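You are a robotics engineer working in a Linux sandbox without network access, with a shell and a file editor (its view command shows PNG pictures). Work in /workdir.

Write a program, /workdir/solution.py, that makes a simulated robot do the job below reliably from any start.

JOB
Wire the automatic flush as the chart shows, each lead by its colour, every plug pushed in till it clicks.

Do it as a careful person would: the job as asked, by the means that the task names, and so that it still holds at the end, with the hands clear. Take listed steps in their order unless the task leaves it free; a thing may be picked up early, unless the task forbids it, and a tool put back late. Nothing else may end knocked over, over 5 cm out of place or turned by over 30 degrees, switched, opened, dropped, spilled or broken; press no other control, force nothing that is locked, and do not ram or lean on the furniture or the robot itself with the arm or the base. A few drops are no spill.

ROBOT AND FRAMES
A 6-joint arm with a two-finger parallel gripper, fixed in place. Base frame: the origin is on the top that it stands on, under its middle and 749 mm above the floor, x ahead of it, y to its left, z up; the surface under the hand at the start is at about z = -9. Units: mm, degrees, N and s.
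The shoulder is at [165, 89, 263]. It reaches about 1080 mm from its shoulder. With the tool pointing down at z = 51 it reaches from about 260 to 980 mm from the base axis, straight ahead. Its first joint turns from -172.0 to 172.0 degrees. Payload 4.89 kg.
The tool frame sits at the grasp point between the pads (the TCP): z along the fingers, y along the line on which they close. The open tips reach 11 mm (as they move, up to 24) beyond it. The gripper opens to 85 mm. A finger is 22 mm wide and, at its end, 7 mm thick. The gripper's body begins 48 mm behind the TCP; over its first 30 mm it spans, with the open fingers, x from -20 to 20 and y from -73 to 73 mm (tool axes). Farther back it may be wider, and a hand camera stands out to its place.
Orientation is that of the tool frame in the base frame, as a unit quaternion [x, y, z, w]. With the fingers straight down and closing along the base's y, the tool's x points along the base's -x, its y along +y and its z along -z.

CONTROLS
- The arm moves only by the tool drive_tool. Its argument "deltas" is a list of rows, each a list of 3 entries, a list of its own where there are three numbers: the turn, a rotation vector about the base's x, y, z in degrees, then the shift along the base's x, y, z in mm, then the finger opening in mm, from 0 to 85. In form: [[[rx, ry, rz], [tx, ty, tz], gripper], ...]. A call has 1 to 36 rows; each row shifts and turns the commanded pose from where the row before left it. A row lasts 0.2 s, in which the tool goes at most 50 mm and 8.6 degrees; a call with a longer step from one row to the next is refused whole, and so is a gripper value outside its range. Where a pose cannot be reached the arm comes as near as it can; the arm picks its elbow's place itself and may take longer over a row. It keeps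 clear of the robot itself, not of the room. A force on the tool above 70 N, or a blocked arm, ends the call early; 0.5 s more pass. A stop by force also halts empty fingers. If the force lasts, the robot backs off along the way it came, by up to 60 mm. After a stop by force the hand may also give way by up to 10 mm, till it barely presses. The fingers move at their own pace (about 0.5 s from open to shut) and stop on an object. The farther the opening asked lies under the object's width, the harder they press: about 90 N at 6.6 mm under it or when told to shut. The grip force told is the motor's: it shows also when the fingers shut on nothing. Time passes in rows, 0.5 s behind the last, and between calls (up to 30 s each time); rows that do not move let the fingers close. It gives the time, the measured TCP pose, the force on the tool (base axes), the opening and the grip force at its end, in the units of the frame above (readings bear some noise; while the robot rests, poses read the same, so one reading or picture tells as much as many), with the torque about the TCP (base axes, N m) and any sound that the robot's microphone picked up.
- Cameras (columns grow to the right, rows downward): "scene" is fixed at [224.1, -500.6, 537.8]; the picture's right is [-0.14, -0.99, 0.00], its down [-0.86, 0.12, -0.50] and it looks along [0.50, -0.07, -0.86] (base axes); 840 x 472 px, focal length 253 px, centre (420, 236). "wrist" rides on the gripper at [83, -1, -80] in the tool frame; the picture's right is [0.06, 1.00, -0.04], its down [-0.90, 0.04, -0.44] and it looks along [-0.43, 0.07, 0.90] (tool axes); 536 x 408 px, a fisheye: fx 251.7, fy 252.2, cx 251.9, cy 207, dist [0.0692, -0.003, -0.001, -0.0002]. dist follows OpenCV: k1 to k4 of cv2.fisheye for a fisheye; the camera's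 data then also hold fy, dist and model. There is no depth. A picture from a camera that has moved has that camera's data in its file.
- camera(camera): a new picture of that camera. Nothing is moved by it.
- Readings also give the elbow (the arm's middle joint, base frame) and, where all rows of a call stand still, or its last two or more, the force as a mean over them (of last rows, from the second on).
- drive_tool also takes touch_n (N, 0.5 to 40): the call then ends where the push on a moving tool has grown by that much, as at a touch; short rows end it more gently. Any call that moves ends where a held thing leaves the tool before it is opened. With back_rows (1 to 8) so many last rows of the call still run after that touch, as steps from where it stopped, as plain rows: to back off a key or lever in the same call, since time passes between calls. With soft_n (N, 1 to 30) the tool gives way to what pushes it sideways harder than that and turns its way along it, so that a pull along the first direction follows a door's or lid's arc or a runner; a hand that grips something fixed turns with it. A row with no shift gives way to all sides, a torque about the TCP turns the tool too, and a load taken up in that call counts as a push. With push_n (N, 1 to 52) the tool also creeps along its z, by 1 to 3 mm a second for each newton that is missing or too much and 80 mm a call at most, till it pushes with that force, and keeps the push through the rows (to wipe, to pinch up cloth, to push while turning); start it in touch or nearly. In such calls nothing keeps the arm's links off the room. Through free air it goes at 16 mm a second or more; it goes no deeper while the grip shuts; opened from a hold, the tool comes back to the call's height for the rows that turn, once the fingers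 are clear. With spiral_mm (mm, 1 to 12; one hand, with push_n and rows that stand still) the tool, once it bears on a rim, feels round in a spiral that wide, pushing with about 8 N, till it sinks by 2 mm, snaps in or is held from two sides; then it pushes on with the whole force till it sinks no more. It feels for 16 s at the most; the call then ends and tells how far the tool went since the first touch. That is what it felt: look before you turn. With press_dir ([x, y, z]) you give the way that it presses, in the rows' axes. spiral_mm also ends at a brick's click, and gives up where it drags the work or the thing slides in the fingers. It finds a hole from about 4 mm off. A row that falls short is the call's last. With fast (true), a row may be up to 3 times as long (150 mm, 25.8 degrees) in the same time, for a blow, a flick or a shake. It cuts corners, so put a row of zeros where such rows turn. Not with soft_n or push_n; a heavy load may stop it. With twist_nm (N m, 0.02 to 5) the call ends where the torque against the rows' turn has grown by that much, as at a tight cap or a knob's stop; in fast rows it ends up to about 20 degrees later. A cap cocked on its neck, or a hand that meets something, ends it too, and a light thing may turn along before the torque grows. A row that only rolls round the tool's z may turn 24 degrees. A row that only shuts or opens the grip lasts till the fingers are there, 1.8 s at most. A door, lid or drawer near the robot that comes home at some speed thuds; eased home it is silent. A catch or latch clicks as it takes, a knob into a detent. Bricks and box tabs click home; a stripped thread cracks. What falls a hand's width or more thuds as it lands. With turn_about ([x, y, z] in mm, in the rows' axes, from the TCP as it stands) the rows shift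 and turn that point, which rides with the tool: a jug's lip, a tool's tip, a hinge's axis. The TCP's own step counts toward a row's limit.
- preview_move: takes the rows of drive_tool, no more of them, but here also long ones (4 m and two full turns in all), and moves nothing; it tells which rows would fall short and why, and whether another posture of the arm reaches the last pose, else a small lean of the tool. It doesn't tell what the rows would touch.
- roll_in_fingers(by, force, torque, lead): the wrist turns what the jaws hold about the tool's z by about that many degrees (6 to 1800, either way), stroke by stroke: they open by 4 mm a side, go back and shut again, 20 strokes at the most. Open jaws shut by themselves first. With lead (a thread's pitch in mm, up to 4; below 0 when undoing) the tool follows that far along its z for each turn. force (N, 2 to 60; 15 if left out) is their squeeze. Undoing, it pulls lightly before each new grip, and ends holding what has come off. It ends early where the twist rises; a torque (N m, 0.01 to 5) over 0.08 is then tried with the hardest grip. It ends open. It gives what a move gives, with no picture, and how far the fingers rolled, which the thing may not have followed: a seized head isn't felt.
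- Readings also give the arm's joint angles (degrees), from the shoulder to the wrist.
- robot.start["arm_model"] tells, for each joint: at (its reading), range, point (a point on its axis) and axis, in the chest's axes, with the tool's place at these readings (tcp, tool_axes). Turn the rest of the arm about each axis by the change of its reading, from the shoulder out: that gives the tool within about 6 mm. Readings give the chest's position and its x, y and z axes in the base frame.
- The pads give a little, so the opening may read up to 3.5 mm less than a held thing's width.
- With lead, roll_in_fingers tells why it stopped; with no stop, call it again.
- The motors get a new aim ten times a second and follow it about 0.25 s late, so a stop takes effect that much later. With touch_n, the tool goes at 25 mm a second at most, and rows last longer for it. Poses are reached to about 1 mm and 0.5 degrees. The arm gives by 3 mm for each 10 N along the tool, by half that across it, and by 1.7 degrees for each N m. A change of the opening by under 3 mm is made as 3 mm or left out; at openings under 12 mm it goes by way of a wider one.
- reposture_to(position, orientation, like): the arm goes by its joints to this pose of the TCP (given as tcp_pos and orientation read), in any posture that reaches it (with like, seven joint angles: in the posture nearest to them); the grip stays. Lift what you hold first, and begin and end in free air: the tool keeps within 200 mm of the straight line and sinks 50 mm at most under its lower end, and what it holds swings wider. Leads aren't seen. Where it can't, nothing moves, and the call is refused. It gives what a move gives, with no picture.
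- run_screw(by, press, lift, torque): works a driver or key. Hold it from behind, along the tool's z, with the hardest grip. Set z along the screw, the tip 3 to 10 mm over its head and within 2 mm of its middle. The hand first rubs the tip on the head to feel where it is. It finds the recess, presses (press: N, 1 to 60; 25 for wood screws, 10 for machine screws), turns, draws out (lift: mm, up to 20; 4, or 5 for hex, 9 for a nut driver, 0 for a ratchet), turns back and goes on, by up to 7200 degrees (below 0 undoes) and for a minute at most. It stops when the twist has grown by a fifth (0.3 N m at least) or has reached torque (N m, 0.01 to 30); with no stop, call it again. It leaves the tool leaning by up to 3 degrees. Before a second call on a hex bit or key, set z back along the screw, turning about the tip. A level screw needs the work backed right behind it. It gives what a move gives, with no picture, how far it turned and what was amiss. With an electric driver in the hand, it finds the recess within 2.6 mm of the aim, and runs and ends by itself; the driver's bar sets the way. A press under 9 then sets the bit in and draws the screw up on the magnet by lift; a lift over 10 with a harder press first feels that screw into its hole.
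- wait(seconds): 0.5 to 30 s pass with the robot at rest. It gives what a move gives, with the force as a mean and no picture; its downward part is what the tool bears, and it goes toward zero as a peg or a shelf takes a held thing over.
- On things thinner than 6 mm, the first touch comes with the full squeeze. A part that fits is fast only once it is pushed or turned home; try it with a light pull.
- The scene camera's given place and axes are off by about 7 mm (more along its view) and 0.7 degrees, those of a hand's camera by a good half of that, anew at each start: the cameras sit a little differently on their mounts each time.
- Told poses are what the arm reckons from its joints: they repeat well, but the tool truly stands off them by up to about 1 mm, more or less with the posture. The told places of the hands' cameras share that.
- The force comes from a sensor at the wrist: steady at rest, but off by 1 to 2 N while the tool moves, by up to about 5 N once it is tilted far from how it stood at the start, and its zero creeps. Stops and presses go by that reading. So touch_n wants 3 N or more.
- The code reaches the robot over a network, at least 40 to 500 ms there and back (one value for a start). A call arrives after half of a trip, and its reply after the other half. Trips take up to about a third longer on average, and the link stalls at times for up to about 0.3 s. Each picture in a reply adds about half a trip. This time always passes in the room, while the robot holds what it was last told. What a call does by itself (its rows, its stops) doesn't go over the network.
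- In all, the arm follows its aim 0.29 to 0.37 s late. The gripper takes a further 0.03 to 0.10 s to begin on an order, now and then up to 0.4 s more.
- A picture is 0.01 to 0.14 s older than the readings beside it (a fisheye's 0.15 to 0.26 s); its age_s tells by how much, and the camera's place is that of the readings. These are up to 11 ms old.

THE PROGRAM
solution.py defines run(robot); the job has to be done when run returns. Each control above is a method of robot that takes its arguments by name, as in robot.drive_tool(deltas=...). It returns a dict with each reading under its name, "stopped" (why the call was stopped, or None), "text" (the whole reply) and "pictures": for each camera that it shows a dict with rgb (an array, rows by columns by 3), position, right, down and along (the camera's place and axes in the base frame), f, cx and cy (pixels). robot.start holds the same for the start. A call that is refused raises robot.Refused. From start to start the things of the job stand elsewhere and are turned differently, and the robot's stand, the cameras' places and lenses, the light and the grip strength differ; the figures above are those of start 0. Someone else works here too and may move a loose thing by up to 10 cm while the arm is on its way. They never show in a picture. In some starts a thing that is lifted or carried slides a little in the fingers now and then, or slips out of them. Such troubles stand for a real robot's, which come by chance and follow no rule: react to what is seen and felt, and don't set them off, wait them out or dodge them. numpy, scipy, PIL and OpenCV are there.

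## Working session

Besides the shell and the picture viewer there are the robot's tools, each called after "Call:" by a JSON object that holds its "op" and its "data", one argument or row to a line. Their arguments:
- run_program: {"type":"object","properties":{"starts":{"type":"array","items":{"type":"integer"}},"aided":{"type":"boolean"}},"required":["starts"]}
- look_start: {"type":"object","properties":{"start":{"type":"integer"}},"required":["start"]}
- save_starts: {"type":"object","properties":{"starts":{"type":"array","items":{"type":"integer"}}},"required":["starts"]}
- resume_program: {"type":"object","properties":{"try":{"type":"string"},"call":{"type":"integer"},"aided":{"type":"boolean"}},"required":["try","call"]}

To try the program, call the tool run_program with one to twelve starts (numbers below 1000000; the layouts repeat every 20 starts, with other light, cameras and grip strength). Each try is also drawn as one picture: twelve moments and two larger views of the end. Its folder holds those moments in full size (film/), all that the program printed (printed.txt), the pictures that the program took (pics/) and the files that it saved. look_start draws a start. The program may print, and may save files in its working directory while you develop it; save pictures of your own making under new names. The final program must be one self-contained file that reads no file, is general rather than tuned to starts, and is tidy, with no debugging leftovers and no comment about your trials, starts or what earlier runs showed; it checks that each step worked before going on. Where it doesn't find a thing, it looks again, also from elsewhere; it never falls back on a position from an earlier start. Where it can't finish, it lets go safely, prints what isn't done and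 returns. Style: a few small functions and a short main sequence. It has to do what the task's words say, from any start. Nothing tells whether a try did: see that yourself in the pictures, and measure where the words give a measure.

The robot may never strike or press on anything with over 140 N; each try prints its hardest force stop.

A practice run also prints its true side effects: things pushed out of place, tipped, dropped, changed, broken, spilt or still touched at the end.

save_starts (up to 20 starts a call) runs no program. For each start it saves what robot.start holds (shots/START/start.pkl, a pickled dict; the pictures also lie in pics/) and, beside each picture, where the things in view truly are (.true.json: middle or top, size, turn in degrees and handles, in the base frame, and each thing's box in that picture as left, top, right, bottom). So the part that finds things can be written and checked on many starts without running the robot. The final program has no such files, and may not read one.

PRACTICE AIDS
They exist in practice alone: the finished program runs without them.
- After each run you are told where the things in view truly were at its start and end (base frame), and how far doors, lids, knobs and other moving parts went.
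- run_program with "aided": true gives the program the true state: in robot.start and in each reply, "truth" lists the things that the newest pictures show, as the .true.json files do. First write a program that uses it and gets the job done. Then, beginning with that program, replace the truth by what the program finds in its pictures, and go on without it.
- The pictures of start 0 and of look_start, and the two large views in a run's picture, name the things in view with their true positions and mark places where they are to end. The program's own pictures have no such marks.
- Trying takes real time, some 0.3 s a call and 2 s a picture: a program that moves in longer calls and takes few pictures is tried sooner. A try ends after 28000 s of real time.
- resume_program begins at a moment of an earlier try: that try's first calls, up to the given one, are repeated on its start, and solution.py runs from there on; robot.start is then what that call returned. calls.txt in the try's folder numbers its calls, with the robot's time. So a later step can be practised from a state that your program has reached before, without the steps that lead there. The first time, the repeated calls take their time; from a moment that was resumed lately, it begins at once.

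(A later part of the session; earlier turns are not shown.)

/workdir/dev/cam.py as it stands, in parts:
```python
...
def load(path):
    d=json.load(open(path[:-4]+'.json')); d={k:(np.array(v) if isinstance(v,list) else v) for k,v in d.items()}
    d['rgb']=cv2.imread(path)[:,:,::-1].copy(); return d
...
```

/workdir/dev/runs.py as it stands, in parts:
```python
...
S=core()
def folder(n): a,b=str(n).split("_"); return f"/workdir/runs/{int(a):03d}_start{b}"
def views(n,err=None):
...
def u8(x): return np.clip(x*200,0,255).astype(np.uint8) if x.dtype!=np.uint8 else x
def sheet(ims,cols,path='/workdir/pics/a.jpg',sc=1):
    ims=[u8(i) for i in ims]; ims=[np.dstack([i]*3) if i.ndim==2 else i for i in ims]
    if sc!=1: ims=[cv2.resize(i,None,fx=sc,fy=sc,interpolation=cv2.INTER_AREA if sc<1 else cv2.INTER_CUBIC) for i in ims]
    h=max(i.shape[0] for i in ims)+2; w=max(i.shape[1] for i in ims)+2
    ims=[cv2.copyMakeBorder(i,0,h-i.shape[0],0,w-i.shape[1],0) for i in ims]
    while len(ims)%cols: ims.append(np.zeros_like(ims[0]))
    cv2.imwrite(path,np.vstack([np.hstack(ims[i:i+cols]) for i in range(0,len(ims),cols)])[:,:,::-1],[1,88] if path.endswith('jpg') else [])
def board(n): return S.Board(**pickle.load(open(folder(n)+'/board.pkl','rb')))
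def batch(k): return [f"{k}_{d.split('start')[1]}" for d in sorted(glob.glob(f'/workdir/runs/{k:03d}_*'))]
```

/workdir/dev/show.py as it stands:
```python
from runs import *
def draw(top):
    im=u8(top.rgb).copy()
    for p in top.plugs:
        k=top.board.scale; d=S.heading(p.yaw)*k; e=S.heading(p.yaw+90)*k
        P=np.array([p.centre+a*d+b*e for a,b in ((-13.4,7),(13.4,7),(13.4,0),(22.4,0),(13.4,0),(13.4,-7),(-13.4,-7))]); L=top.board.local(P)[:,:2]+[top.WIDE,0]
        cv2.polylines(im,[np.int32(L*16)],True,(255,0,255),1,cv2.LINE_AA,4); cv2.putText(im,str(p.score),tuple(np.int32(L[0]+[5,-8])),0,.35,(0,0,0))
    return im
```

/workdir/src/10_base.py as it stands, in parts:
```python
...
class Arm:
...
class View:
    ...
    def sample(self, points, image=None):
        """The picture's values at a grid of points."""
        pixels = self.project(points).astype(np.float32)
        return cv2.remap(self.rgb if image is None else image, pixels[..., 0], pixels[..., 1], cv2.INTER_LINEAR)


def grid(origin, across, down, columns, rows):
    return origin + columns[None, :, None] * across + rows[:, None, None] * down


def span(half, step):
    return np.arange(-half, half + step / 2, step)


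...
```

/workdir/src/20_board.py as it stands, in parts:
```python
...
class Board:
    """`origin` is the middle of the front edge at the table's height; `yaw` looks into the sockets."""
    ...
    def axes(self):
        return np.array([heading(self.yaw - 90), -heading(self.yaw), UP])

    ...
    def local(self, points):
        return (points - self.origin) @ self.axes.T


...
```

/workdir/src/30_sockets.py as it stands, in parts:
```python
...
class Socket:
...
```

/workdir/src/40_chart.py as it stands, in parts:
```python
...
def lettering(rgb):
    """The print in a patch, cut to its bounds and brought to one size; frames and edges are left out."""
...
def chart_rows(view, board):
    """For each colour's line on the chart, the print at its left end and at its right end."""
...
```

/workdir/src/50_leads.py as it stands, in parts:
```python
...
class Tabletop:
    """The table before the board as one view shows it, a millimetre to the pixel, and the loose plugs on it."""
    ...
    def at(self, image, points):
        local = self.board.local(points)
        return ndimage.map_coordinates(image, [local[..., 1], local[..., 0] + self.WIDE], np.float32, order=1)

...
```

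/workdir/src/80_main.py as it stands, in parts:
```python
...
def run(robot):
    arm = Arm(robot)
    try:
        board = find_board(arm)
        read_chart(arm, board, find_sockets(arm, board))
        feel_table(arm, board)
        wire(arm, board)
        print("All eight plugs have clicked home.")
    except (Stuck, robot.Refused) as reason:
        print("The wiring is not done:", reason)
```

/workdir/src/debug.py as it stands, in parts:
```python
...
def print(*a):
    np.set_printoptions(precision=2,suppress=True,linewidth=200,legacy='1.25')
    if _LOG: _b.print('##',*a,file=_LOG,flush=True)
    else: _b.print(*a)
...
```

Call:
{"op": "run_program", "data": {
  "starts": [40,43,44,45],
  "aided": true
}}

```text
start 40: the program ran to its end; ended at 1663 s after 959 calls; force stops 0; side effects: none; picture: runs/010_start40/film.png
truly, at the start (base frame, mm): yellow lead middle [425.0, -259.0, -6.0]; yellow plug middle [571.0, -254.0, -2.0], turned -98.0 degrees; yellow plug middle [563.0, -305.0, -2.0], turned 81.0 degrees; red lead middle [839.0, -68.0, -6.0]; red plug middle [723.0, -91.0, -2.0], turned -72.0 degrees; red plug middle [693.0, -143.0, -2.0], turned -59.0 degrees; green lead middle [831.0, -187.0, -6.0]; green plug middle [673.0, -179.0, -2.0], turned -82.0 degrees; green plug middle [720.0, -279.0, -2.0], turned -85.0 degrees; blue lead middle [306.0, -193.0, -5.0]; blue plug middle [432.0, -158.0, -2.0], turned -124.0 degrees; blue plug middle [455.0, -256.0, -2.0], turned 90.0 degrees; wiring chart middle [517.0, -591.0, 115.0], turned 179.0 degrees
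truly, at the end (base frame, mm): yellow lead middle [610.0, -292.0, 13.0]; yellow plug middle [612.0, -368.0, 40.0], turned -174.0 degrees; yellow plug middle [746.0, -358.0, 40.0], turned -171.0 degrees; red lead middle [928.0, -166.0, 5.0]; red plug middle [773.0, -138.0, -2.0], turned 111.0 degrees; red plug middle [896.0, -348.0, 41.0], turned -164.0 degrees; green lead middle [600.0, -195.0, -5.0]; green plug middle [591.0, -74.0, -2.0], turned 4.0 degrees; green plug middle [486.0, -135.0, -1.0], turned -69.0 degrees; blue lead middle [346.0, -320.0, 14.0]; blue plug middle [472.0, -379.0, 40.0], turned -133.0 degrees; blue plug middle [338.0, -388.0, 41.0], turned 180.0 degrees; carton of cable ties middle [1086.0, -482.0, 45.0], turned 121.0 degrees; wiring chart middle [517.0, -591.0, 115.0], turned 179.0 degrees

start 43: the program ran to its end; ended at 652 s after 367 calls; force stops 0; side effects: none; picture: runs/010_start43/film.png
truly, at the start (base frame, mm): yellow lead middle [81.0, -628.0, 1.0]; yellow plug middle [141.0, -499.0, 5.0], turned -63.0 degrees; yellow plug middle [244.0, -602.0, 5.0], turned -93.0 degrees; red lead middle [94.0, -314.0, 1.0]; red plug middle [72.0, -467.0, 5.0], turned 21.0 degrees; red plug middle [124.0, -441.0, 5.0], turned -13.0 degrees; green lead middle [335.0, -313.0, 1.0]; green plug middle [311.0, -392.0, 5.0], turned -2.0 degrees; green plug middle [295.0, -483.0, 5.0], turned 134.0 degrees; blue lead middle [295.0, -775.0, 1.0]; blue plug middle [257.0, -635.0, 5.0], turned -159.0 degrees; blue plug middle [351.0, -634.0, 5.0], turned -10.0 degrees; wiring chart middle [594.0, -476.0, 127.0], turned -87.0 degrees
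truly, at the end (base frame, mm): yellow lead middle [234.0, -401.0, 18.0]; yellow plug middle [377.0, -338.0, 47.0], turned -93.0 degrees; yellow plug middle [364.0, -473.0, 47.0], turned -88.0 degrees; red lead middle [324.0, -335.0, 39.0]; red plug middle [360.0, -519.0, 47.0], turned 89.0 degrees; green lead middle [273.0, -723.0, 22.0]; green plug middle [355.0, -565.0, 47.0], turned 87.0 degrees; green plug middle [322.0, -895.0, 47.0], turned 86.0 degrees; blue lead middle [306.0, -765.0, 13.0]; blue plug middle [337.0, -746.0, 47.0], turned 83.0 degrees; blue plug middle [353.0, -634.0, 5.0], turned 176.0 degrees; wiring chart middle [594.0, -476.0, 127.0], turned -87.0 degrees

start 44: the program ran to its end; ended at 790 s after 486 calls; force stops 0; side effects: none; picture: runs/010_start44/film.png
truly, at the start (base frame, mm): yellow lead middle [448.0, 148.0, -2.0]; yellow plug middle [552.0, 171.0, 1.0], turned 83.0 degrees; yellow plug middle [601.0, 204.0, 1.0], turned 95.0 degrees; red lead middle [581.0, 335.0, -4.0]; red plug middle [443.0, 269.0, 1.0], turned 122.0 degrees; red plug middle [495.0, 223.0, 1.0], turned 147.0 degrees; green lead middle [687.0, 247.0, -4.0]; green plug middle [656.0, 106.0, 1.0], turned -9.0 degrees; green plug middle [676.0, 102.0, 1.0], turned 167.0 degrees; blue lead middle [371.0, -83.0, -4.0]; blue plug middle [463.0, 14.0, 1.0], turned 135.0 degrees; blue plug middle [495.0, 8.0, 1.0], turned -42.0 degrees
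truly, at the end (base frame, mm): yellow lead middle [676.0, 251.0, 13.0]; yellow plug middle [707.0, 111.0, 45.0], turned -126.0 degrees; yellow plug middle [805.0, 193.0, 45.0], turned -47.0 degrees; red lead middle [611.0, 260.0, 10.0]; red plug middle [426.0, 260.0, 1.0], turned 111.0 degrees; red plug middle [668.0, 79.0, 46.0], turned -143.0 degrees; green lead middle [454.0, -8.0, 27.0]; green plug middle [378.0, -168.0, 46.0], turned 37.0 degrees; green plug middle [629.0, 44.0, 46.0], turned 43.0 degrees; blue lead middle [461.0, 82.0, 13.0]; blue plug middle [590.0, 12.0, 46.0], turned -36.0 degrees; blue plug middle [492.0, -71.0, 46.0], turned 44.0 degrees; wiring chart middle [820.0, -131.0, 120.0], turned -138.0 degrees

start 45: the program ran to its end; ended at 1477 s after 888 calls; force stops 0; side effects: none; picture: runs/010_start45/film.png
truly, at the start (base frame, mm): yellow lead middle [172.0, -681.0, 2.0]; yellow plug middle [183.0, -535.0, 6.0], turned -9.0 degrees; yellow plug middle [260.0, -561.0, 6.0], turned 152.0 degrees; red lead middle [170.0, -233.0, 2.0]; red plug middle [148.0, -358.0, 6.0], turned -157.0 degrees; red plug middle [250.0, -380.0, 6.0], turned -157.0 degrees; green lead middle [316.0, -336.0, 2.0]; green plug middle [277.0, -431.0, 6.0], turned -165.0 degrees; green plug middle [285.0, -505.0, 6.0], turned 161.0 degrees; blue lead middle [335.0, -842.0, 3.0]; blue plug middle [334.0, -691.0, 6.0], turned -53.0 degrees; blue plug middle [332.0, -719.0, 6.0], turned 18.0 degrees; wiring chart middle [618.0, -524.0, 137.0], turned -92.0 degrees
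truly, at the end (base frame, mm): yellow lead middle [140.0, -524.0, 3.0]; yellow plug middle [141.0, -388.0, 6.0], turned 166.0 degrees; yellow plug middle [195.0, -391.0, 7.0], turned -102.0 degrees; red lead middle [-20.0, -384.0, 2.0]; red plug middle [117.0, -377.0, 6.0], turned -77.0 degrees; red plug middle [125.0, -360.0, 6.0], turned -92.0 degrees; green lead middle [194.0, -471.0, 17.0]; green plug middle [237.0, -337.0, 11.0], turned 62.0 degrees; green plug middle [131.0, -615.0, 6.0], turned 137.0 degrees; blue lead middle [191.0, -609.0, 4.0]; blue plug middle [121.0, -680.0, 6.0], turned 49.0 degrees; blue plug middle [176.0, -432.0, 6.0], turned -164.0 degrees
```

```bash
cd /workdir; cat > dev/lg.sh <<'E'
#!/bin/sh
# compact log: lg.sh 10_40
d=$(printf "/workdir/runs/%03d_start%s" ${1%_*} ${1#*_})
awk '/^##/{print n, $0; next}{n=$1}' $d/log.txt | grep -v -e '## seen' -e 'Board(' | sed -E 's/## //; s/array//g; s/Grasp\(tips=\([^)]*\), //; s/([0-9]\.[0-9])[0-9]+/\1/g; s/ +/ /g; s/\[ /[/g' | cut -c1-200
E
chmod +x dev/lg.sh; dev/lg.sh 10_43; dev/lg.sh 10_45 | head -50
```

```text
38 mount [-1.1 -1.8 2.4 -0.1 -0.1 -0.0] rms 0.1 0.5 [3. 6. 6. 4. 4. 5. 6. 3.]
41 [0.8 0.6 0.9 0.9] 0.5
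41 [0.9 0.9 0.9 0.9] 1.2
41 ['red', 'yellow', 'yellow', 'red', 'green', 'blue', 'blue', 'green']
46 table -1.0 guess -2.9
54 plug ('green', ([-144.1, 74.6, 6.7]), -85.9, 1.3) angles=(268.3, 0, 0), width=13.5, firm=True, cord=0.0) to 4
64 nose 18.7 depth 18.6 roll 0 seat [23.3 21.4 66.7]
68 push False force 4.1 touch [22.9 28.9 67.3] end [22.9 28.7 67.4]
80 push True force 31.2 touch [22.9 29.5 68.0] end [23.2 19.7 68.0]
83 RESULT green True 00001000 136.5
89 plug ('green', ([-48.9, 76.7, 6.7]), -113.3, 1.3) angles=(240.9, 0, 0), width=13.5, firm=True, cord=0.0) to 7
99 nose 20.0 depth 18.5 roll -15 seat [350.2 21.4 65.9]
111 push True force 21.4 touch [350.0 30.3 65.7] end [350.0 20.7 66.6]
114 RESULT green True 00001001 204.7
120 plug ('blue', ([101.6, 103.7, 6.7]), 116.5, 1.2) angles=(110.7, 0, 0.0), width=13.5, firm=False, cord=0) to 6
131 RESULT blue False 00001001 240.3
137 plug ('yellow', ([70.7, 117.9, 6.7]), 3.4, 1.3) angles=(-2.3, 0, 0), width=13.5, firm=True, cord=0.0) to 2
146 nose 19.5 depth 18.6 roll 0 seat [-69.6 21.2 66.5]
156 push True force 24.7 touch [-69.1 29.3 67.6] end [-69.7 19.4 67.7]
159 RESULT yellow True 00101001 294.8
165 plug ('yellow', ([-34.2, 233.8, 6.7]), 34.2, 1.3) angles=(28.4, 0, 0), width=13.5, firm=True, cord=0.0) to 1
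174 nose 19.0 depth 18.3 roll 0 seat [-204.9 21.8 66.4 ]
184 push True force 27.8 touch [-205.3 29.4 67.4] end [-205.3 20.1 67.8]
187 RESULT yellow True 01101001 348.4
193 plug ('blue', ([120.6, 149.6, 6.7]), 116.1, 1.3) angles=(110.3, 0, 0), width=13.5, firm=True, cord=0.0) to 6
202 nose 20.0 depth 18.7 roll 0 seat [204.8 21.6 66.9]
212 push True force 18.7 touch [204.3 30.2 67.3] end [204.6 20.8 67.8]
215 RESULT blue True 01101011 403.6
221 plug ('blue', ([90.8, 9.0, 6.7]), 92.5, 1.2) None to 5
221 RESULT blue False 01101011 410.9
227 plug ('blue', ([90.8, 9.0, 6.7]), 92.5, 1.2) None to 5
227 RESULT blue False 01101011 418.7
233 plug ('blue', ([90.8, 9.1, 6.7]), 92.2, 1.3) None to 5
233 RESULT blue False 01101011 426.5
239 plug ('red', ([-45.6, 304.1, 6.7]), -63.8, 1.3) angles=(290.3, 0, 0), width=13.5, firm=True, cord=0.0) to 3
248 nose 19.2 depth 18.8 roll 0 seat [-23.1 21.4 66.9]
259 push True force 23.2 touch [-23.5 29.9 67.0] end [-23.5 20.0 67.5]
262 RESULT red True 01111011 481.0
268 plug ('red', ([-55.7, 238.5, 6.7]), -164.1, 1.3) angles=(190.1, 0, 0.0), width=13.5, firm=False, cord=0) to 0
279 RESULT red False 01111011 512.7
285 plug ('red', ([-10.3 , 220.9, 6.7]), -153.7, 1.3) angles=(200.5, 0, 0), width=13.5, firm=True, cord=0.0) to 0
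294 nose 19.5 depth 19.2 roll 0 seat [-355.1 21.4 67.1]
304 push True force 26.9 touch [-355.2 29.8 68.4] end [-355.4 20.4 68.4]
307 RESULT red True 11111011 576.8
313 plug ('blue', ([90.8, 8.9, 6.7]), 92.5, 1.2) None to 5
313 RESULT blue False 11111011 584.3
319 plug ('blue', ([90.8, 8.8, 6.7]), 92.7, 1.2) None to 5
319 RESULT blue False 11111011 591.8
325 plug ('blue', ([90.6, 8.8, 6.7]), 92.8, 1.2) None to 5
325 RESULT blue False 11111011 599.2
331 plug ('blue', ([90.8, 8.8, 6.7]), 93.1, 1.2) None to 5
331 RESULT blue False 11111011 606.7
337 plug ('blue', ([90.5, 9.1, 6.7]), 92.5, 1.2) None to 5
337 RESULT blue False 11111011 614.2
343 plug ('blue', ([90.8, 8.9, 6.7]), 92.7, 1.2) None to 5
343 RESULT blue False 11111011 621.6
349 plug ('blue', ([90.7, 8.8, 6.7]), 93.1, 1.2) None to 5
349 RESULT blue False 11111011 629.1
355 plug ('blue', ([90.6, 8.8, 6.7]), 92.9, 1.2) None to 5
355 RESULT blue False 11111011 636.6
361 plug ('blue', ([90.9, 8.9, 6.7]), 92.7, 1.2) None to 5
361 RESULT blue False 11111011 644.1
367 plug ('blue', ([90.5, 9.1, 6.7]), 92.2, 1.3) None to 5
367 RESULT blue False 11111011 651.5
367 The wiring is not done: some plugs would not go in
38 mount [1.5 5.1 -0.6 0.1 -0.8 0.2] rms 0.1 0.3 [3. 6. 4. 4. 4. 5. 5. 3.]
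41 [0.9 0. 0.9 0.9] 0.3
41 [0.9 0.9 0.9 0.9] 1.3
41 ['red', 'yellow', 'yellow', 'red', 'green', 'blue', 'blue', 'green']
46 table -0.5 guess -2.5
54 plug ('green', ([-52.4 , 93.8, 6.7]), -107.6, 1.3) angles=(251.2, 0, 0), width=13.4, firm=True, cord=0.0) to 4
64 nose 19.5 depth 19.4 roll 0 seat [23.0 21.4 67.4]
68 push False force 3.6 touch [22.6 28.5 67.6] end [22.6 28.2 67.8]
74 push False force 5.7 touch [23.2 27.8 68.6] end [23.1 27.6 68.9]
79 push False force 7.3 touch [22.6 29.3 65.3] end [23.1 29.2 65.5]
84 push False force 6.0 touch [24.6 29.1 66.9] end [24.6 29. 67.1]
89 push False force 5.9 touch [20.4 29.4 66.8] end [20.3 29.3 67.0]
98 RESULT green False 00000000 147.4
104 plug ('yellow', ([2.1, 117.5, 6.7]), 63.7, 1.3) angles=(62.6, 0, 0), width=13.4, firm=True, cord=0.0) to 2
113 nose 19.5 depth 19.2 roll 0 seat [-69.0 21.4 67.2]
117 push False force 3.0 touch [-68.8 28.4 67.7] end [-68.8 28.3 67.9]
122 push False force 3.1 touch [-68.9 27.4 68.7] end [-68.9 27.4 68.7]
128 push False force 6.5 touch [-69.8 28.6 65.4] end [-69.8 28.5 65.5]
134 push False force 6.4 touch [-67.0 28.3 67.5] end [-66.9 28.2 67.6]
139 push False force 5.2 touch [-69.6 27.5 68.2] end [-69.4 27.4 68.3]
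148 RESULT yellow False 00000000 226.0
154 plug ('blue', ([131.2, 40.7, 6.7]), 109.2, 1.2) angles=(288.1, 0, 14.0), width=13.4, firm=False, cord=0) to 5
165 RESULT blue False 00000000 256.6
171 plug ('yellow', ([-56.2, 119.0, 6.7]), 38.4, 1.3) angles=(37.2, 0, 0), width=13.4, firm=True, cord=0.0) to 2
180 nose 20.5 depth 19.9 roll 0 seat [-69.0 21.4 67.9]
186 push False force 6.0 touch [-69.0 28.6 67.9] end [-69.0 28.5 68.1]
191 push False force 6.4 touch [-68.9 28.0 69.4] end [-69.0 27.9 69.5]
196 push False force 6.5 touch [-69.1 29.6 65.8] end [-69.1 29.5 65.9]
201 push False force 5.5 touch [-68.2 28.1 68.7] end [-68.3 28.0 68.8]
207 push False force 6.1 touch [-71.5 29.1 68.1] end [-71.3 28.9 68.2]
216 RESULT yellow False 00000000 336.6
222 plug ('blue', ([144.2, 124.5, 6.7]), 111.3, 1.3) angles=(110.2, 0, 0), width=13.4, firm=True, cord=0.0) to 5
231 nose 19.7 depth 19.6 roll 0 seat [69.0 21.5 67.7]
235 push False force 2.7 touch [69.1 29. 68.2] end [69.1 28.9 68.3]
240 push False force 3.6 touch [68.8 28.8 68.2] end [68.7 28.7 68.4]
245 push False force 6.0 touch [68.6 29.4 65.2] end [68.6 29.3 65.4]
250 push False force 3.6 touch [69.7 29.2 67.8] end [69.7 29.1 67.9]
255 push False force 5.3 touch [66.1 29.6 67.2] end [66.1 29.5 67.4]
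264 RESULT blue False 00000000 423.4
270 plug ('red', ([-177.2, 135.6, 6.7]), -69.7, 1.3) angles=(289.0, 0, 0.0), width=13.4, firm=False, cord=0) to 0
281 RESULT red False 00000000 452.6
287 plug ('green', ([-92.2 , 164.0, 6.7]), -107.8, 1.3) angles=(251.0, 0, 0), width=13.4, firm=True, cord=0.0) to 4
296 nose 20.5 depth 19.6 roll 0 seat [23.0 21.4 67.6]
301 push False force 3.0 touch [22.9 29.3 68.1] end [23.0 29.2 68.3]
306 push False force 2.9 touch [22.7 28.3 68.8] end [22.7 28.2 69.0]
311 push False force 6.3 touch [22.9 29.7 65.2] end [22.9 29.6 65.3]
317 push False force 5.4 touch [25.5 29.7 68.2] end [25.3 29.5 68.3]
322 push False force 6.9 touch [20.1 29.8 66.8] end [20.4 29.8 66.6]
331 RESULT green False 00000000 536.5
337 plug ('blue', ([27.4, 20.0, 6.7]), 72.8, 1.2) angles=(428.6, 25, -7.0), width=4.0, firm=False, cord=85) to 5
```

```bash
cd /workdir && cat > dev/raw.sh <<'E'
#!/bin/sh
# raw.sh 10_40 first last
d=$(printf "/workdir/runs/%03d_start%s" ${1%_*} ${1#*_})
awk -v a=$2 -v b=$3 '!/^##/{n=$1} n>=a&&n<=b' $d/log.txt | sed -E 's#wire/##; s#handle_plug/##; s/: the force on the tool changed.*much//; s/array//g' | cut -c1-170
E
chmod +x dev/raw.sh; dev/raw.sh 10_43 55 83; dev/raw.sh 10_43 100 112; dev/raw.sh 10_45 64 76; dev/lg.sh 10_44 | grep -v nose | tail -n +5; dev/lg.sh 10_40 | grep -v -e 'push False force [0-9]\.' -e nose -e plug | tail -n +5
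```

```text
55 take/move 84.6 [309.9, -383.7, 144.5] q7 17.7 F [0.0, 0.2, 0.0] w 22.9  
56 take/move 85.9 [311.1, -383.7, 85.2] q7 17.8 F [-1.2, 0.7, 1.0] w 22.9  
57 take/move 88.4 [310.6, -384.1, 44.8] q7 18.2 F [0.3, 0.4, 1.0] w 22.9  
58 take/move 91.0 [310.7, -384.1, 24.3] q7 18.2 F [-0.4, 0.0, 0.8] w 22.9  
59 take/grip/shift 92.3 [310.7, -384.1, 24.4] q7 18.2 F [-0.5, -0.04, 1.04] w 13.1  
60 plug_in/move 95.5 [311.0, -384.5, 84.5] q7 18.2 F [-0.2, 0.8, -0.3] w 13.1  
61 plug_in/move 97.9 [275.0, -380.5, 83.0] q7 13.4 F [0.2, 0.0, 0.4] w 13.1  
62 plug_in/move 105.8 [256.9, -555.7, 84.1] q7 -78.3 F [0.0, 0.4, -0.2] w 13.1  
63 plug_in/shift 106.9 [256.4, -555.2, 84.3] q7 -78.3 F [-0.09, 0.57, -0.29] w 13.1  
64 PIC 16 plug_in/seen_nose/look
## nose 18.75 depth 18.64837068527908 roll 0 seat [23.36 21.42 66.75]
65 plug_in/move 111.0 [327.6, -563.0, 83.9] q7 -71.0 F [-0.5, 0.7, -0.3] w 13.1  
66 plug_in/move 112.6 [329.2, -563.5, 65.5] q7 -71.0 F [0.2, 0.3, 1.2] w 13.1  
67 plug_in/push_home/shift 114.8 [338.9, -563.5, 66.3] q7 -70.1 F [-0.1, 0.3, 0.3] w 13.1 stopped in row 7 a 
68 plug_in/push_home/shift 116.0 [339.1, -563.5, 66.4] q7 -70.0 F [-3.8, 1.5, 0.5] w 13.1  
## push False force 4.1 touch [22.93 28.94 67.32] end [22.91 28.74 67.42]
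69 plug_in/push_home/shift 117.2 [339.1, -563.5, 66.4] q7 -70.0 F [-3.5, 1.4, 0.6] w 13.1  
70 plug_in/shift 118.7 [330.4, -563.1, 66.1] q7 -70.9 F [-0.1, 0.9, 0.5] w 13.1  
71 plug_in/move 119.8 [328.9, -563.0, 67.4] q7 -71.3 F [0.2, 0.7, 0.2] w 13.1  
72 plug_in/push_home/shift 121.9 [338.3, -563.5, 67.0] q7 -70.5 F [-0.4, -0.1, -3.3] w 13.1 stopped in row 7 a 
73 plug_in/push_home/shift 123.1 [339.4, -563.4, 66.5] q7 -70.2 F [-4.7, 0.6, -1.2] w 13.1  
74 plug_in/push_home/shift 124.4 [340.8, -563.8, 66.7] q7 -70.0 F [-8.3, 1.3, -1.4] w 13.1  
75 plug_in/push_home/shift 125.7 [341.4, -563.9, 66.9] q7 -69.9 F [-13.1, 2.7, -0.5] w 13.1  
76 plug_in/push_home/shift 127.0 [342.7, -564.2, 66.8] q7 -69.7 F [-17.1, 3.5, -0.5] w 13.1  
77 plug_in/push_home/shift 128.3 [343.3, -564.3, 67.0] q7 -69.5 F [-22.1, 4.1, 0.3] w 13.1  
78 plug_in/push_home/shift 129.5 [347.2, -564.8, 66.9] q7 -69.4 F [-17.2, 4.0, -0.4] w 13.1  {'heard': 'snap'}
79 plug_in/push_home/shift 130.8 [348.0, -564.7, 67.0] q7 -69.2 F [-22.6, 5.4, 0.9] w 13.1  
80 plug_in/push_home/shift 132.1 [348.0, -564.7, 67.0] q7 -69.1 F [-30.8, 4.5, 1.3] w 13.1  
## push True force 31.2 touch [22.99 29.53 68.02] end [23.21 19.76 68.02]
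81 plug_in/push_home/shift 133.6 [347.8, -564.6, 66.7] q7 -69.5 F [-0.8, 0.2, -2.6] w 13.1  
82 let_go/grip/shift 134.8 [347.8, -564.7, 67.5] q7 -69.5 F [-0.4, 0.32, -0.85] w 22.9  
83 let_go/shift 136.5 [347.8, -565.0, 143.8] q7 -69.5 F [-0.2, 0.9, 0.1] w 22.9  
## RESULT green True 00001000 136.5
100 plug_in/move 185.0 [294.1, -888.0, 82.7] q7 -77.6 F [-0.7, 0.5, 0.3] w 13.7  
101 plug_in/move 186.7 [296.8, -887.7, 65.8] q7 -77.4 F [-0.2, 0.5, 1.5] w 13.7  
102 plug_in/move 187.8 [296.7, -888.8, 64.5] q7 -77.4 F [-0.1, 0.8, 0.9] w 13.7  
103 plug_in/push_home/shift 189.8 [304.7, -888.8, 64.7] q7 -76.9 F [-0.5, 1.2, 1.3] w 13.1 stopped in row 6 a 
104 plug_in/push_home/shift 191.1 [305.4, -888.9, 65.0] q7 -76.9 F [-3.6, 3.6, 2.0] w 13.1  
105 plug_in/push_home/shift 192.4 [306.3, -889.2, 65.0] q7 -76.8 F [-5.6, 5.0, 2.5] w 13.1  
106 plug_in/push_home/shift 193.7 [307.3, -889.4, 65.0] q7 -76.7 F [-9.8, 6.1, 3.4] w 13.1  
107 plug_in/push_home/shift 194.9 [307.8, -889.4, 65.1] q7 -76.7 F [-14.0, 8.6, 5.1] w 13.1  
108 plug_in/push_home/shift 196.2 [309.3, -889.4, 65.2] q7 -76.5 F [-16.3, 8.7, 4.8] w 13.1  
109 plug_in/push_home/shift 197.5 [309.9, -889.4, 65.4] q7 -76.4 F [-20.8, 9.8, 5.1] w 13.1  
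110 plug_in/push_home/shift 198.7 [314.3, -889.7, 65.5] q7 -76.0 F [-16.8, 8.8, 5.1] w 13.1  {'heard': 'snap'}
111 plug_in/push_home/shift 200.0 [314.3, -889.8, 65.6] q7 -76.0 F [-20.7, 9.6, 5.2] w 13.1  
## push True force 21.4 touch [350.02  30.35  65.72] end [350.05  20.7   66.62]
112 plug_in/push_home/shift 201.3 [314.1, -889.8, 65.4] q7 -76.1 F [-7.5, 5.8, 3.7] w 13.1  
64 PIC 16 plug_in/seen_nose/look
## nose 19.5 depth 19.41018797658191 roll 0 seat [23.06 21.49 67.47]
65 plug_in/move 97.2 [336.8, -582.9, 85.3] q7 -75.8 F [-0.5, 0.5, -0.2] w 13.5  
66 plug_in/move 98.6 [338.6, -582.5, 66.9] q7 -75.2 F [0.0, 0.2, 0.2] w 13.5  
67 plug_in/push_home/shift 100.6 [348.5, -582.1, 67.1] q7 -74.4 F [2.4, 0.0, 0.1] w 13.5 stopped in row 7 a 
68 plug_in/push_home/shift 101.7 [348.8, -582.1, 67.3] q7 -74.2 F [-3.6, 0.2, 0.5] w 13.5  
## push False force 3.6 touch [22.69 28.53 67.62] end [22.69 28.23 67.82]
69 plug_in/push_home/shift 102.6 [348.8, -582.1, 67.3] q7 -74.2 F [-3.6, 0.2, 0.4] w 13.5  
70 plug_in/shift 104.0 [338.9, -582.5, 67.4] q7 -75.2 F [0.4, 0.4, 0.0] w 13.2  
71 plug_in/move 104.9 [338.6, -581.4, 68.8] q7 -75.0 F [0.2, 0.4, -0.5] w 13.2  
72 plug_in/move 105.9 [339.0, -582.5, 68.8] q7 -75.6 F [-0.1, 0.2, 0.0] w 13.2  
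73 plug_in/push_home/shift 108.0 [349.2, -582.7, 68.1] q7 -74.8 F [0.9, -0.8, -0.6] w 13.2 stopped in row 7 a 
74 plug_in/push_home/shift 109.2 [349.4, -582.6, 68.4] q7 -74.5 F [-5.8, -0.7, -1.8] w 13.2  
## push False force 5.7 touch [23.28 27.82 68.62] end [23.17 27.62 68.92]
75 plug_in/push_home/shift 110.1 [349.3, -582.6, 68.2] q7 -74.6 F [-0.6, -0.6, -3.1] w 13.2  
76 plug_in/shift 111.4 [338.8, -582.3, 69.3] q7 -75.7 F [0.2, 0.4, -0.3] w 13.2  
46 table -6.0 guess -4.7
54 plug ('green', ([-45.1, 27.6, 7.4]), -52.4, 1.2) angles=(617.6, 25, 0.0), width=4.0, firm=False, cord=40) to 4
65 RESULT green False 00000000 96.9
71 plug ('blue', ([150.7, 73.7, 7.4]), 97.7, 1.3) angles=(47.8, 0, 0.0), width=14.9, firm=False, cord=0) to 5
82 RESULT blue False 00000000 128.3
88 plug ('blue', ([171.1, 98.4, 7.4]), 95.4, 1.3) angles=(45.6, 0, 0), width=14.9, firm=True, cord=0.0) to 5
107 push True force 17.0 touch [76.4 29.7 70.5] end [76.6 21.0 70.9]
110 RESULT blue True 00000100 177.3
116 plug ('green', ([-24.9 , 37.2 , 7.4]), -24.3, 1.2) angles=(285.7, 12, 0.0), width=14.9, firm=False, cord=0) to 4
127 RESULT green False 00000100 207.5
133 plug ('blue', ([38.6, 170.9, 7.4]), 133.4, 1.3) angles=(83.6, 0, 0.0), width=14.9, firm=False, cord=0) to 6
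144 RESULT blue False 00000100 238.5
150 plug ('blue', ([-50.1, 130.1, 7.4]), 109.8, 1.3) angles=(59.9, 0, 0), width=14.9, firm=True, cord=0.0) to 6
169 push False force 35.3 touch [204.6 33.7 69.1] end [205.0 29.7 67.5]
181 push True force 20.6 touch [204.7 33.4 71.3] end [204.8 19.7 71.1]
184 RESULT blue True 00000110 306.4
190 plug ('yellow', ([-5.8, 160.9, 7.4]), 32.9, 1.2) angles=(343.1, 0, 0), width=14.9, firm=True, cord=0.0) to 2
209 push True force 15.0 touch [-77.0 29.4 70.7] end [-76.7 20.5 70.8]
212 RESULT yellow True 00100110 349.6
218 plug ('yellow', ([-142.9, 101.1, 7.4]), 51.8, 1.3) angles=(371.0, 0, 0.0), width=4.0, firm=False, cord=40) to 1
229 RESULT yellow False 00100110 379.6
235 plug ('yellow', ([-264.0, 141.4, 7.4]), 67.2, 1.3) angles=(17.4, 0, 0), width=14.9, firm=True, cord=0.0) to 1
253 push True force 13.4 touch [-205.0 29.6 70.9] end [-205.2 19.6 71.1]
256 RESULT yellow True 01100110 423.1
262 plug ('green', ([-49.9, 96.6, 7.4]), -28.8, 1.3) angles=(281.2, 0, 0), width=14.9, firm=True, cord=0.0) to 4
280 push True force 14.6 touch [25.3 29.0 69.9] end [25.1 19.8 70.3]
283 RESULT green True 01101110 464.9
289 plug ('green', ([-156.8, 101.9, 7.4]), 56.1, 1.3) angles=(6.3, 0, 0.0), width=14.9, firm=False, cord=0) to 7
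300 RESULT green False 01101110 491.8
306 plug ('green', ([-215.9, 140.1, 7.4]), 73.3, 1.2) angles=(23.5, 0, 0), width=14.9, firm=True, cord=0.0) to 7
324 push True force 17.0 touch [354.4 30.4 70.3] end [354.6 20.2 70.3]
327 RESULT green True 01101111 554.5
333 plug ('red', ([8.6, 249.7, 7.4]), -43.8, 1.3) angles=(266.3, 0, 0), width=14.9, firm=True, cord=0.0) to 3
346 push False force 6.2 touch [-25.2 29.4 68.9] end [-25.2 29.4 69.0]
358 push True force 21.2 touch [-25.6 30.0 70.2] end [-25.6 20.2 70.5]
361 RESULT red True 01111111 607.4
367 plug ('red', ([-25. , 15.9, 7.4]), -3.1, 0.9) angles=(631.0, 0, 0.0), width=4.0, firm=False, cord=85) to 0
378 RESULT red False 01111111 632.1
384 plug ('red', ([-27.0, 15.8, 7.4]), -7.1, 0.9) angles=(630.0, 0, 0.0), width=4.0, firm=False, cord=85) to 0
391 RESULT red False 01111111 652.2
397 plug ('red', ([-26.6, 15.7, 7.4]), -6.6, 0.9) angles=(630.5, 0, 0.0), width=4.0, firm=False, cord=85) to 0
404 RESULT red False 01111111 670.8
410 plug ('red', ([-26.5, 15.9, 7.4]), -6.2, 0.9) angles=(627.8, 0, 0.0), width=4.0, firm=False, cord=90) to 0
417 RESULT red False 01111111 689.4
423 plug ('red', ([-26.3, 15.9, 7.4]), -5.8, 0.9) angles=(631.3, 0, 0.0), width=4.0, firm=False, cord=85) to 0
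430 RESULT red False 01111111 708.1
436 plug ('red', ([-26.4, 15.9, 7.4]), -5.5, 0.9) angles=(628.6, 0, 0.0), width=4.0, firm=False, cord=85) to 0
443 RESULT red False 01111111 726.9
449 plug ('red', ([-25.7, 15.9, 7.4]), -5.8, 0.9) angles=(625.2, 0, 0.0), width=4.0, firm=False, cord=90) to 0
460 RESULT red False 01111111 752.4
466 plug ('red', ([-27.0, 15.8, 7.4]), -7.5, 0.9) angles=(629.5, 0, 0.0), width=4.0, firm=False, cord=85) to 0
473 RESULT red False 01111111 770.9
479 plug ('red', ([-26.9, 15.8, 7.4]), -7.2, 0.9) angles=(626.8, 0, 0.0), width=4.0, firm=False, cord=90) to 0
486 RESULT red False 01111111 789.8
486 The wiring is not done: some plugs would not go in
46 table -8.4 guess -10.0
98 RESULT yellow False 00000000 158.4
139 push False force 27.5 touch [25.3 29.8 66.8] end [23.8 24.8 68.6]
153 RESULT green False 00000000 261.1
201 RESULT blue False 00000000 344.4
235 push True force 30.5 touch [70.7 29.4 68.5] end [70.5 20.1 68.6]
238 RESULT blue True 00000100 399.1
255 RESULT blue False 00000100 429.9
305 RESULT blue False 00000100 529.2
331 push True force 30.7 touch [205.2 29.4 69.1] end [204.9 20.5 69.2]
334 RESULT blue True 00000110 582.8
351 RESULT yellow False 00000110 612.0
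399 RESULT green False 00000110 705.0
449 RESULT red False 00000110 797.3
498 RESULT red False 00000110 883.8
524 push True force 27.9 touch [-204.8 30.4 68.3] end [-204.9 21.1 68.7]
527 RESULT yellow True 01000110 935.1
544 RESULT yellow False 01000110 963.5
586 push True force 31.8 touch [-68.0 29.0 67.8] end [-69.5 19.9 68.8]
589 RESULT yellow True 01100110 1033.8
623 push False force 11.1 touch [26.1 29.5 66.6] end [26.0 29.5 66.7]
638 RESULT green False 01100110 1122.8
686 RESULT green False 01100110 1204.6
734 RESULT red False 01100110 1297.4
751 RESULT red False 01100110 1328.1
801 RESULT green False 01100110 1412.7
855 RESULT red False 01100110 1497.1
878 push False force 25.4 touch [22.7 28. 67.8] end [23.3 24.7 68.8]
897 push False force 23.1 touch [25.9 29.1 67.9] end [23.7 24.8 68.8]
911 RESULT green False 01100110 1591.9
956 push True force 31.9 touch [-350.9 29.2 66.9] end [-353.1 20.0 68.4]
959 RESULT red True 11100110 1662.9
```

```bash
cd /workdir && cat >> dev/runs.py <<'E'
def full(n):
    """board (with plugged flags settable by at()) and dict call->view"""
    d=pickle.load(open(folder(n)+'/board.pkl','rb')); m=d.pop('mount'); d['sockets']=tuple(S.Socket(**s) for s in d['sockets'])
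    b=S.Board(**d); V={v.rec['n']:v for v in views(n,m)}
    st='0'*8;k=0
    for l in open(folder(n)+'/log.txt'):
        if l.startswith('## RESULT'): st=l.split()[4]
        elif l[0].isdigit() and int(l.split()[0]) in V: V[int(l.split()[0])].st=st
    return b,V
def setst(b,v):
    for s,c in zip(b.sockets,v.st): s.plugged=c=='1'
def lab(im,t):
    im=np.ascontiguousarray(u8(im)); cv2.putText(im,str(t),(3,13),0,.45,(255,0,255)); return im
def truths(b,v,name='plug'):
    return [(t['name'],b.local(np.array(t['centre'])).round(),t.get('tilt')) for t in v.rec['truth'] or [] if name in t['name']]
E
dev/raw.sh 10_44 150 184; cd dev; cat > t4.py <<'E'
from show import *
b,V=full('10_44')
ims=[]
for k in (364,367):
    setst(b,V[k]); ims+=[lab(draw(S.Tabletop(V[k],b))[:408,292:828],k),V[k].rgb]
ims+=[lab(v.rgb,k) for k,v in V.items() if k in (150,159,160)]
sheet(ims,3)
E
python t4.py; grep seen ../runs/010_start44/log.txt | tail -12 | cut -c1-200
```

```text
150 PIC 26 close_up/look_from/look
## plug ('blue', ([-50.15, 130.13,   7.46]), 109.81573251733528, 1.32) Grasp(tips=([608.08, 175.72,  -4.22]), angles=(59.95971658000423, 0, 0), width=14.926385312129932, 
151 take/move 252.8 [608.1, 176.1, 140.2] q7 -55.9 F [0.3, -0.2, -0.6] w 23.8  
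152 take/move 253.9 [607.7, 175.4, 79.5] q7 -55.3 F [-0.3, 0.2, 0.2] w 24.1  
153 take/move 256.2 [608.7, 176.3, 40.4] q7 -55.7 F [0.2, -0.1, -1.1] w 23.8  
154 take/move 258.7 [607.5, 174.6, 19.4] q7 -55.9 F [1.1, -0.6, 0.0] w 23.8  
155 take/move 259.6 [608.5, 176.1, 19.6] q7 -55.9 F [0.6, -0.4, 0.3] w 24.1  
156 take/grip/shift 260.7 [608.5, 176.2, 19.6] q7 -55.9 F [0.28, -0.64, 0.42] w 14.9  
157 plug_in/move 263.9 [608.1, 176.0, 81.6] q7 -55.7 F [1.1, -1.2, -1.6] w 14.9  
158 plug_in/move 274.6 [428.6, 4.4, 81.5] q7 29.5 F [1.1, -0.4, -0.9] w 14.9  
159 plug_in/shift 275.5 [428.7, 4.5, 81.5] q7 29.5 F [0.78, -0.3, -0.99] w 14.9  
160 PIC 27 plug_in/seen_nose/look
## nose 19.0 depth 18.16044993580109 roll 0 seat [204.75  21.5   69.52]
161 plug_in/move 279.2 [474.8, -51.8, 81.1] q7 24.2 F [-0.1, 0.2, -0.8] w 14.9  
162 plug_in/move 280.6 [475.3, -52.1, 63.5] q7 23.7 F [0.1, -0.4, -0.7] w 14.9  
163 plug_in/push_home/shift 282.1 [479.1, -56.0, 63.1] q7 23.5 F [-1.0, 0.7, -1.7] w 14.9 stopped in row 5 a 
164 plug_in/push_home/shift 283.2 [479.6, -56.3, 63.0] q7 23.6 F [-4.1, 3.9, -3.5] w 14.9  
165 plug_in/push_home/shift 284.4 [479.8, -57.4, 62.6] q7 23.6 F [-7.3, 8.7, -3.7] w 14.9  
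166 plug_in/push_home/shift 285.5 [480.5, -57.9, 62.0] q7 23.7 F [-10.9, 13.5, -5.5] w 14.9  
167 plug_in/push_home/shift 286.6 [481.2, -58.7, 61.5] q7 23.8 F [-14.8, 16.9, -5.6] w 14.9  
168 plug_in/push_home/shift 287.7 [481.2, -59.2, 61.3] q7 23.6 F [-15.9, 22.5, -8.4] w 14.9  
169 plug_in/push_home/shift 288.8 [481.3, -59.3, 61.5] q7 23.7 F [-21.7, 27.4, -10.1] w 14.9  
## push False force 35.3 touch [204.62  33.72  69.12] end [205.07  29.78  67.52]
170 plug_in/push_home/shift 290.1 [481.7, -59.2, 64.5] q7 23.3 F [0.6, -0.5, -1.0] w 14.9  
171 plug_in/shift 291.4 [476.3, -52.6, 64.6] q7 23.7 F [0.3, -0.9, -0.9] w 14.9  
172 plug_in/move 292.3 [475.7, -52.3, 65.5] q7 24.2 F [0.1, -0.9, -0.9] w 14.9  
173 plug_in/push_home/shift 293.9 [479.2, -56.3, 65.3] q7 23.9 F [0.2, -0.1, -1.3] w 14.9 stopped in row 5 a 
174 plug_in/push_home/shift 295.0 [480.3, -58.2, 65.1] q7 23.7 F [0.2, 0.4, -1.1] w 14.9  
175 plug_in/push_home/shift 296.1 [482.6, -59.8, 65.1] q7 23.6 F [0.0, 0.0, -0.4] w 14.9  
176 plug_in/push_home/shift 297.2 [483.4, -61.3, 65.1] q7 23.1 F [-0.7, 3.7, 0.0] w 14.9  
177 plug_in/push_home/shift 298.4 [484.4, -62.5, 65.1] q7 23.1 F [-3.5, 5.3, 0.5] w 14.9  
178 plug_in/push_home/shift 299.5 [485.4, -63.3, 64.8] q7 23.1 F [-6.7, 8.5, 0.9] w 14.9  
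179 plug_in/push_home/shift 300.6 [485.7, -64.0, 64.9] q7 22.9 F [-6.2, 10.3, 2.7] w 14.9  
180 plug_in/push_home/shift 301.8 [486.9, -65.7, 65.2] q7 22.8 F [-6.8, 15.3, -1.0] w 14.9  
181 plug_in/push_home/shift 302.9 [487.9, -66.8, 65.1] q7 22.8 F [-12.8, 15.2, 9.4] w 14.9  {'heard': 'snap'}
## push True force 20.6 touch [204.74  33.42  71.32] end [204.86  19.79  71.12]
182 plug_in/push_home/shift 303.9 [487.9, -66.9, 65.1] q7 22.7 F [2.3, 3.4, -1.1] w 14.9  
183 let_go/grip/shift 305.1 [487.8, -67.3, 65.0] q7 22.6 F [0.89, 0.9, -0.75] w 24.1  
184 let_go/shift 306.4 [487.4, -67.2, 139.3] q7 22.6 F [0.2, -0.2, -1.3] w 24.1  
## RESULT blue True 00000110 306.4
315 PIC 43 wire/handle_plug/plug_in/seen_nose/look
## seen [('red', 8.0, 250.0, -44, 1.3)]
342 PIC 46 wire/handle_plug/plug_in/seen_nose/look
## seen [('red', -28.0, 16.0, -2, 1.03)]
## seen [('red', -31.0, 16.0, -6, 1.03)]
## seen [('red', -31.0, 16.0, -5, 1.05)]
## seen [('red', -31.0, 16.0, -5, 1.04)]
## seen [('red', -30.0, 16.0, -4, 1.04)]
## seen [('red', -30.0, 16.0, -4, 1.04)]
## seen [('red', -30.0, 16.0, -4, 1.04)]
## seen [('red', -31.0, 16.0, -6, 1.03)]
## seen [('red', -31.0, 16.0, -6, 1.03)]
```

View /workdir/pics/a.jpg

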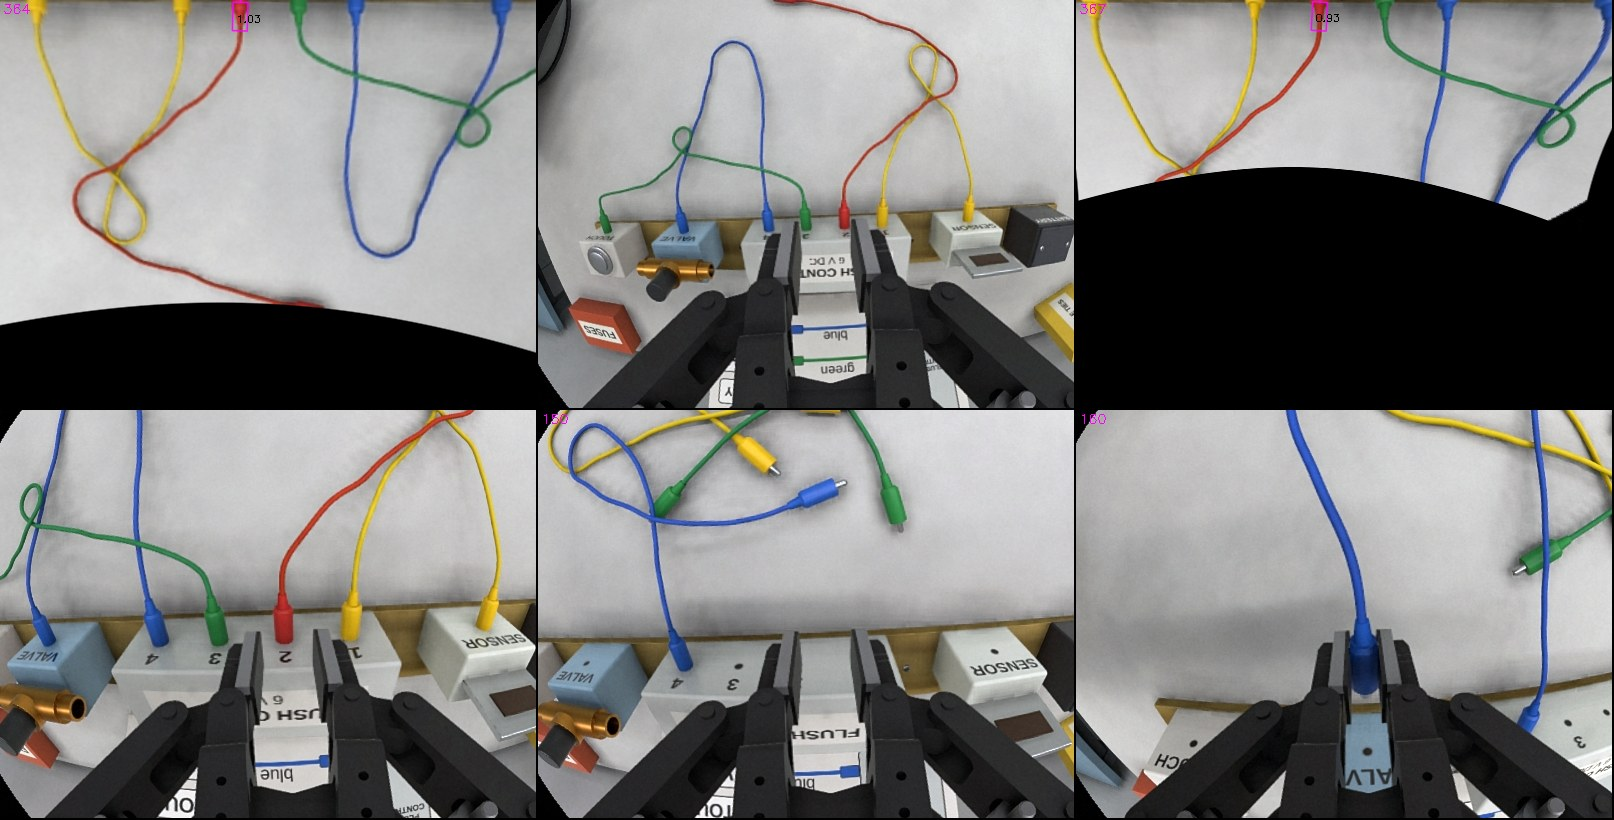

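```bash
cd /workdir/dev && cat > t5.py <<'E'
from runs import *
import re,sys,json
for n in batch(10):
    rows={}
    for l in open(folder(n)+'/log.txt'):
        f=[float(x) for x in re.findall(r'-?\d+\.?\d*',l)]
        if l.startswith('## nose'): seat=np.array(f[3:6]); nose=f[0]
        if l.startswith('## push'):
            t=np.array(f[1:4])-seat; e=np.array(f[4:7])-seat
            rows.setdefault(round(seat[0]/10)*10,[]).append(f"({t[0]:.1f},{t[2]:.1f}):{f[2]:.1f}"+('*' if 'True' in l else ''))
    for k in sorted(rows):
        if n in('10_40','10_45'): print(n,k,' '.join(rows[k][:15]))
import pickle
T=[]
for s in range(40):
    st=pickle.load(open(f'/workdir/shots/{s}/start.pkl','rb')); a=S.Arm(types.SimpleNamespace(start=st)); T.append([*a.eye,np.degrees(np.arctan2(-a.gaze[0],a.gaze[2])),st['pictures']['wrist']['f'],st['pictures']['wrist']['cy']])
print(np.min(T,0),np.max(T,0))
E
python t5.py
```

```text
10_40 -350 (0.1,0.7):29.4 (0.2,1.4):29.6 (0.6,-2.0):30.2 (0.7,1.5):28.6 (-2.4,0.2):30.1 (0.1,0.6):29.4 (-0.1,1.0):29.2 (0.2,-1.9):29.9 (0.7,0.6):28.8 (-1.9,0.5):30.0 (0.2,0.8):29.8 (0.2,1.2):29.8 (0.4,-2.9):30.5 (0.5,1.0):29.0 (-1.7,0.1):29.9
10_40 -210 (0.5,0.2):28.2 (0.1,0.6):27.9 (1.0,-3.5):29.4 (0.5,0.5):28.6 (-1.5,0.1):29.0 (0.3,0.1):30.5*
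10_40 -70 (0.0,0.6):28.8 (0.4,1.1):27.6 (0.4,-1.8):29.2 (2.2,0.1):29.1*
10_40 20 (0.2,0.9):29.7 (-0.2,1.3):28.9 (-0.0,-2.7):30.2 (1.9,-0.1):29.9 (-2.8,-0.9):30.1 (0.4,0.8):28.9 (-0.2,1.4):28.3 (0.3,-2.2):29.8 (2.0,0.1):29.2 (-0.6,1.2):28.0 (-0.1,0.5):28.8 (-0.1,1.4):28.4 (-0.1,-2.6):29.8 (2.7,-0.0):29.6 (-2.9,-0.5):29.9
10_40 70 (0.5,0.1):28.5 (-0.1,0.9):28.1 (-0.0,-3.0):29.2 (0.6,0.8):28.3 (-2.1,-0.2):29.0 (-0.1,1.1):28.5 (0.5,1.5):29.5*
10_40 200 (0.4,0.7):28.5 (0.5,0.7):27.5 (-0.4,-2.0):28.6 (2.5,-0.3):28.6 (-1.9,0.4):28.6 (0.2,1.2):29.5*
10_45 -210 (-0.5,-0.1):28.3 (-0.0,1.7):27.8 (-0.9,-3.4):29.1 (2.4,0.4):28.9 (-3.0,-0.5):29.1
10_45 -70 (0.2,0.4):28.5 (0.1,1.4):27.5 (-0.8,-1.9):28.7 (2.0,0.2):28.3 (-0.6,0.9):27.6 (0.0,-0.1):28.7 (0.1,1.4):28.1 (-0.0,-2.2):29.7 (0.8,0.7):28.2 (-2.5,0.1):29.1 (0.0,0.4):29.1 (0.2,1.6):28.9 (0.6,-2.4):30.2 (0.5,1.0):28.5 (-2.0,0.0):29.8
10_45 -20 (-0.2,0.4):27.6 (0.0,1.2):27.4 (-0.6,-2.0):29.3 (2.1,-0.4):28.9 (-2.7,0.4):28.9
10_45 20 (-0.4,0.2):28.5 (0.2,1.2):27.8 (-0.4,-2.2):29.3 (1.5,-0.5):29.1 (-2.6,-0.7):29.5 (-0.1,0.5):29.3 (-0.3,1.1):28.3 (-0.1,-2.5):29.7 (2.5,0.5):29.8 (-2.9,-0.9):29.9 (0.0,0.9):27.6 (-0.1,1.2):27.3 (0.6,-2.2):29.1 (0.3,0.7):26.8 (-0.4,0.5):28.1
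10_45 70 (0.1,0.5):29.0 (-0.2,0.5):28.8 (-0.4,-2.5):29.4 (0.7,0.1):29.3 (-2.9,-0.5):29.7 (0.2,0.2):28.8 (-0.0,1.1):28.5 (-0.4,-3.0):29.4 (0.5,0.8):27.8 (-2.6,-0.8):29.8
[ 73.65  -6.94 -83.6   20.73 237.7  191.8 ] [ 85.4    4.4  -76.45  30.17 280.3  215.4 ]
```

```bash
cd /workdir/dev && cat > t6.py <<'E'
from show import *
ims=[]
for n in batch(10):
    b,V=full(n); vs=[v for v in V.values() if 'find_sockets' in v.rec['who']]; c=[v for v in V.values() if 'read_chart' in v.rec['who']][0]
    rows=S.chart_rows(c,b); y=80
    big=lambda x: cv2.resize((x*8+.4).astype(np.float32),(64,76))
    ims+=[c.page[y-38:y+38,25:90],big(rows[1][0])]
    sk=b.sockets[2]; patch = S.grid(20 * S.UP, b.axes[0], -S.UP, S.span(12, 0.5), S.span(11, 0.5))
    for v in sorted(vs,key=lambda v:np.linalg.norm(v.position-sk.position))[:4]:
        p=v.sample(sk.position+patch); ims+=[p,big(S.lettering(p))]
sheet(ims,10,sc=1.5)
E
python t6.py
```

```text
(no output)
```

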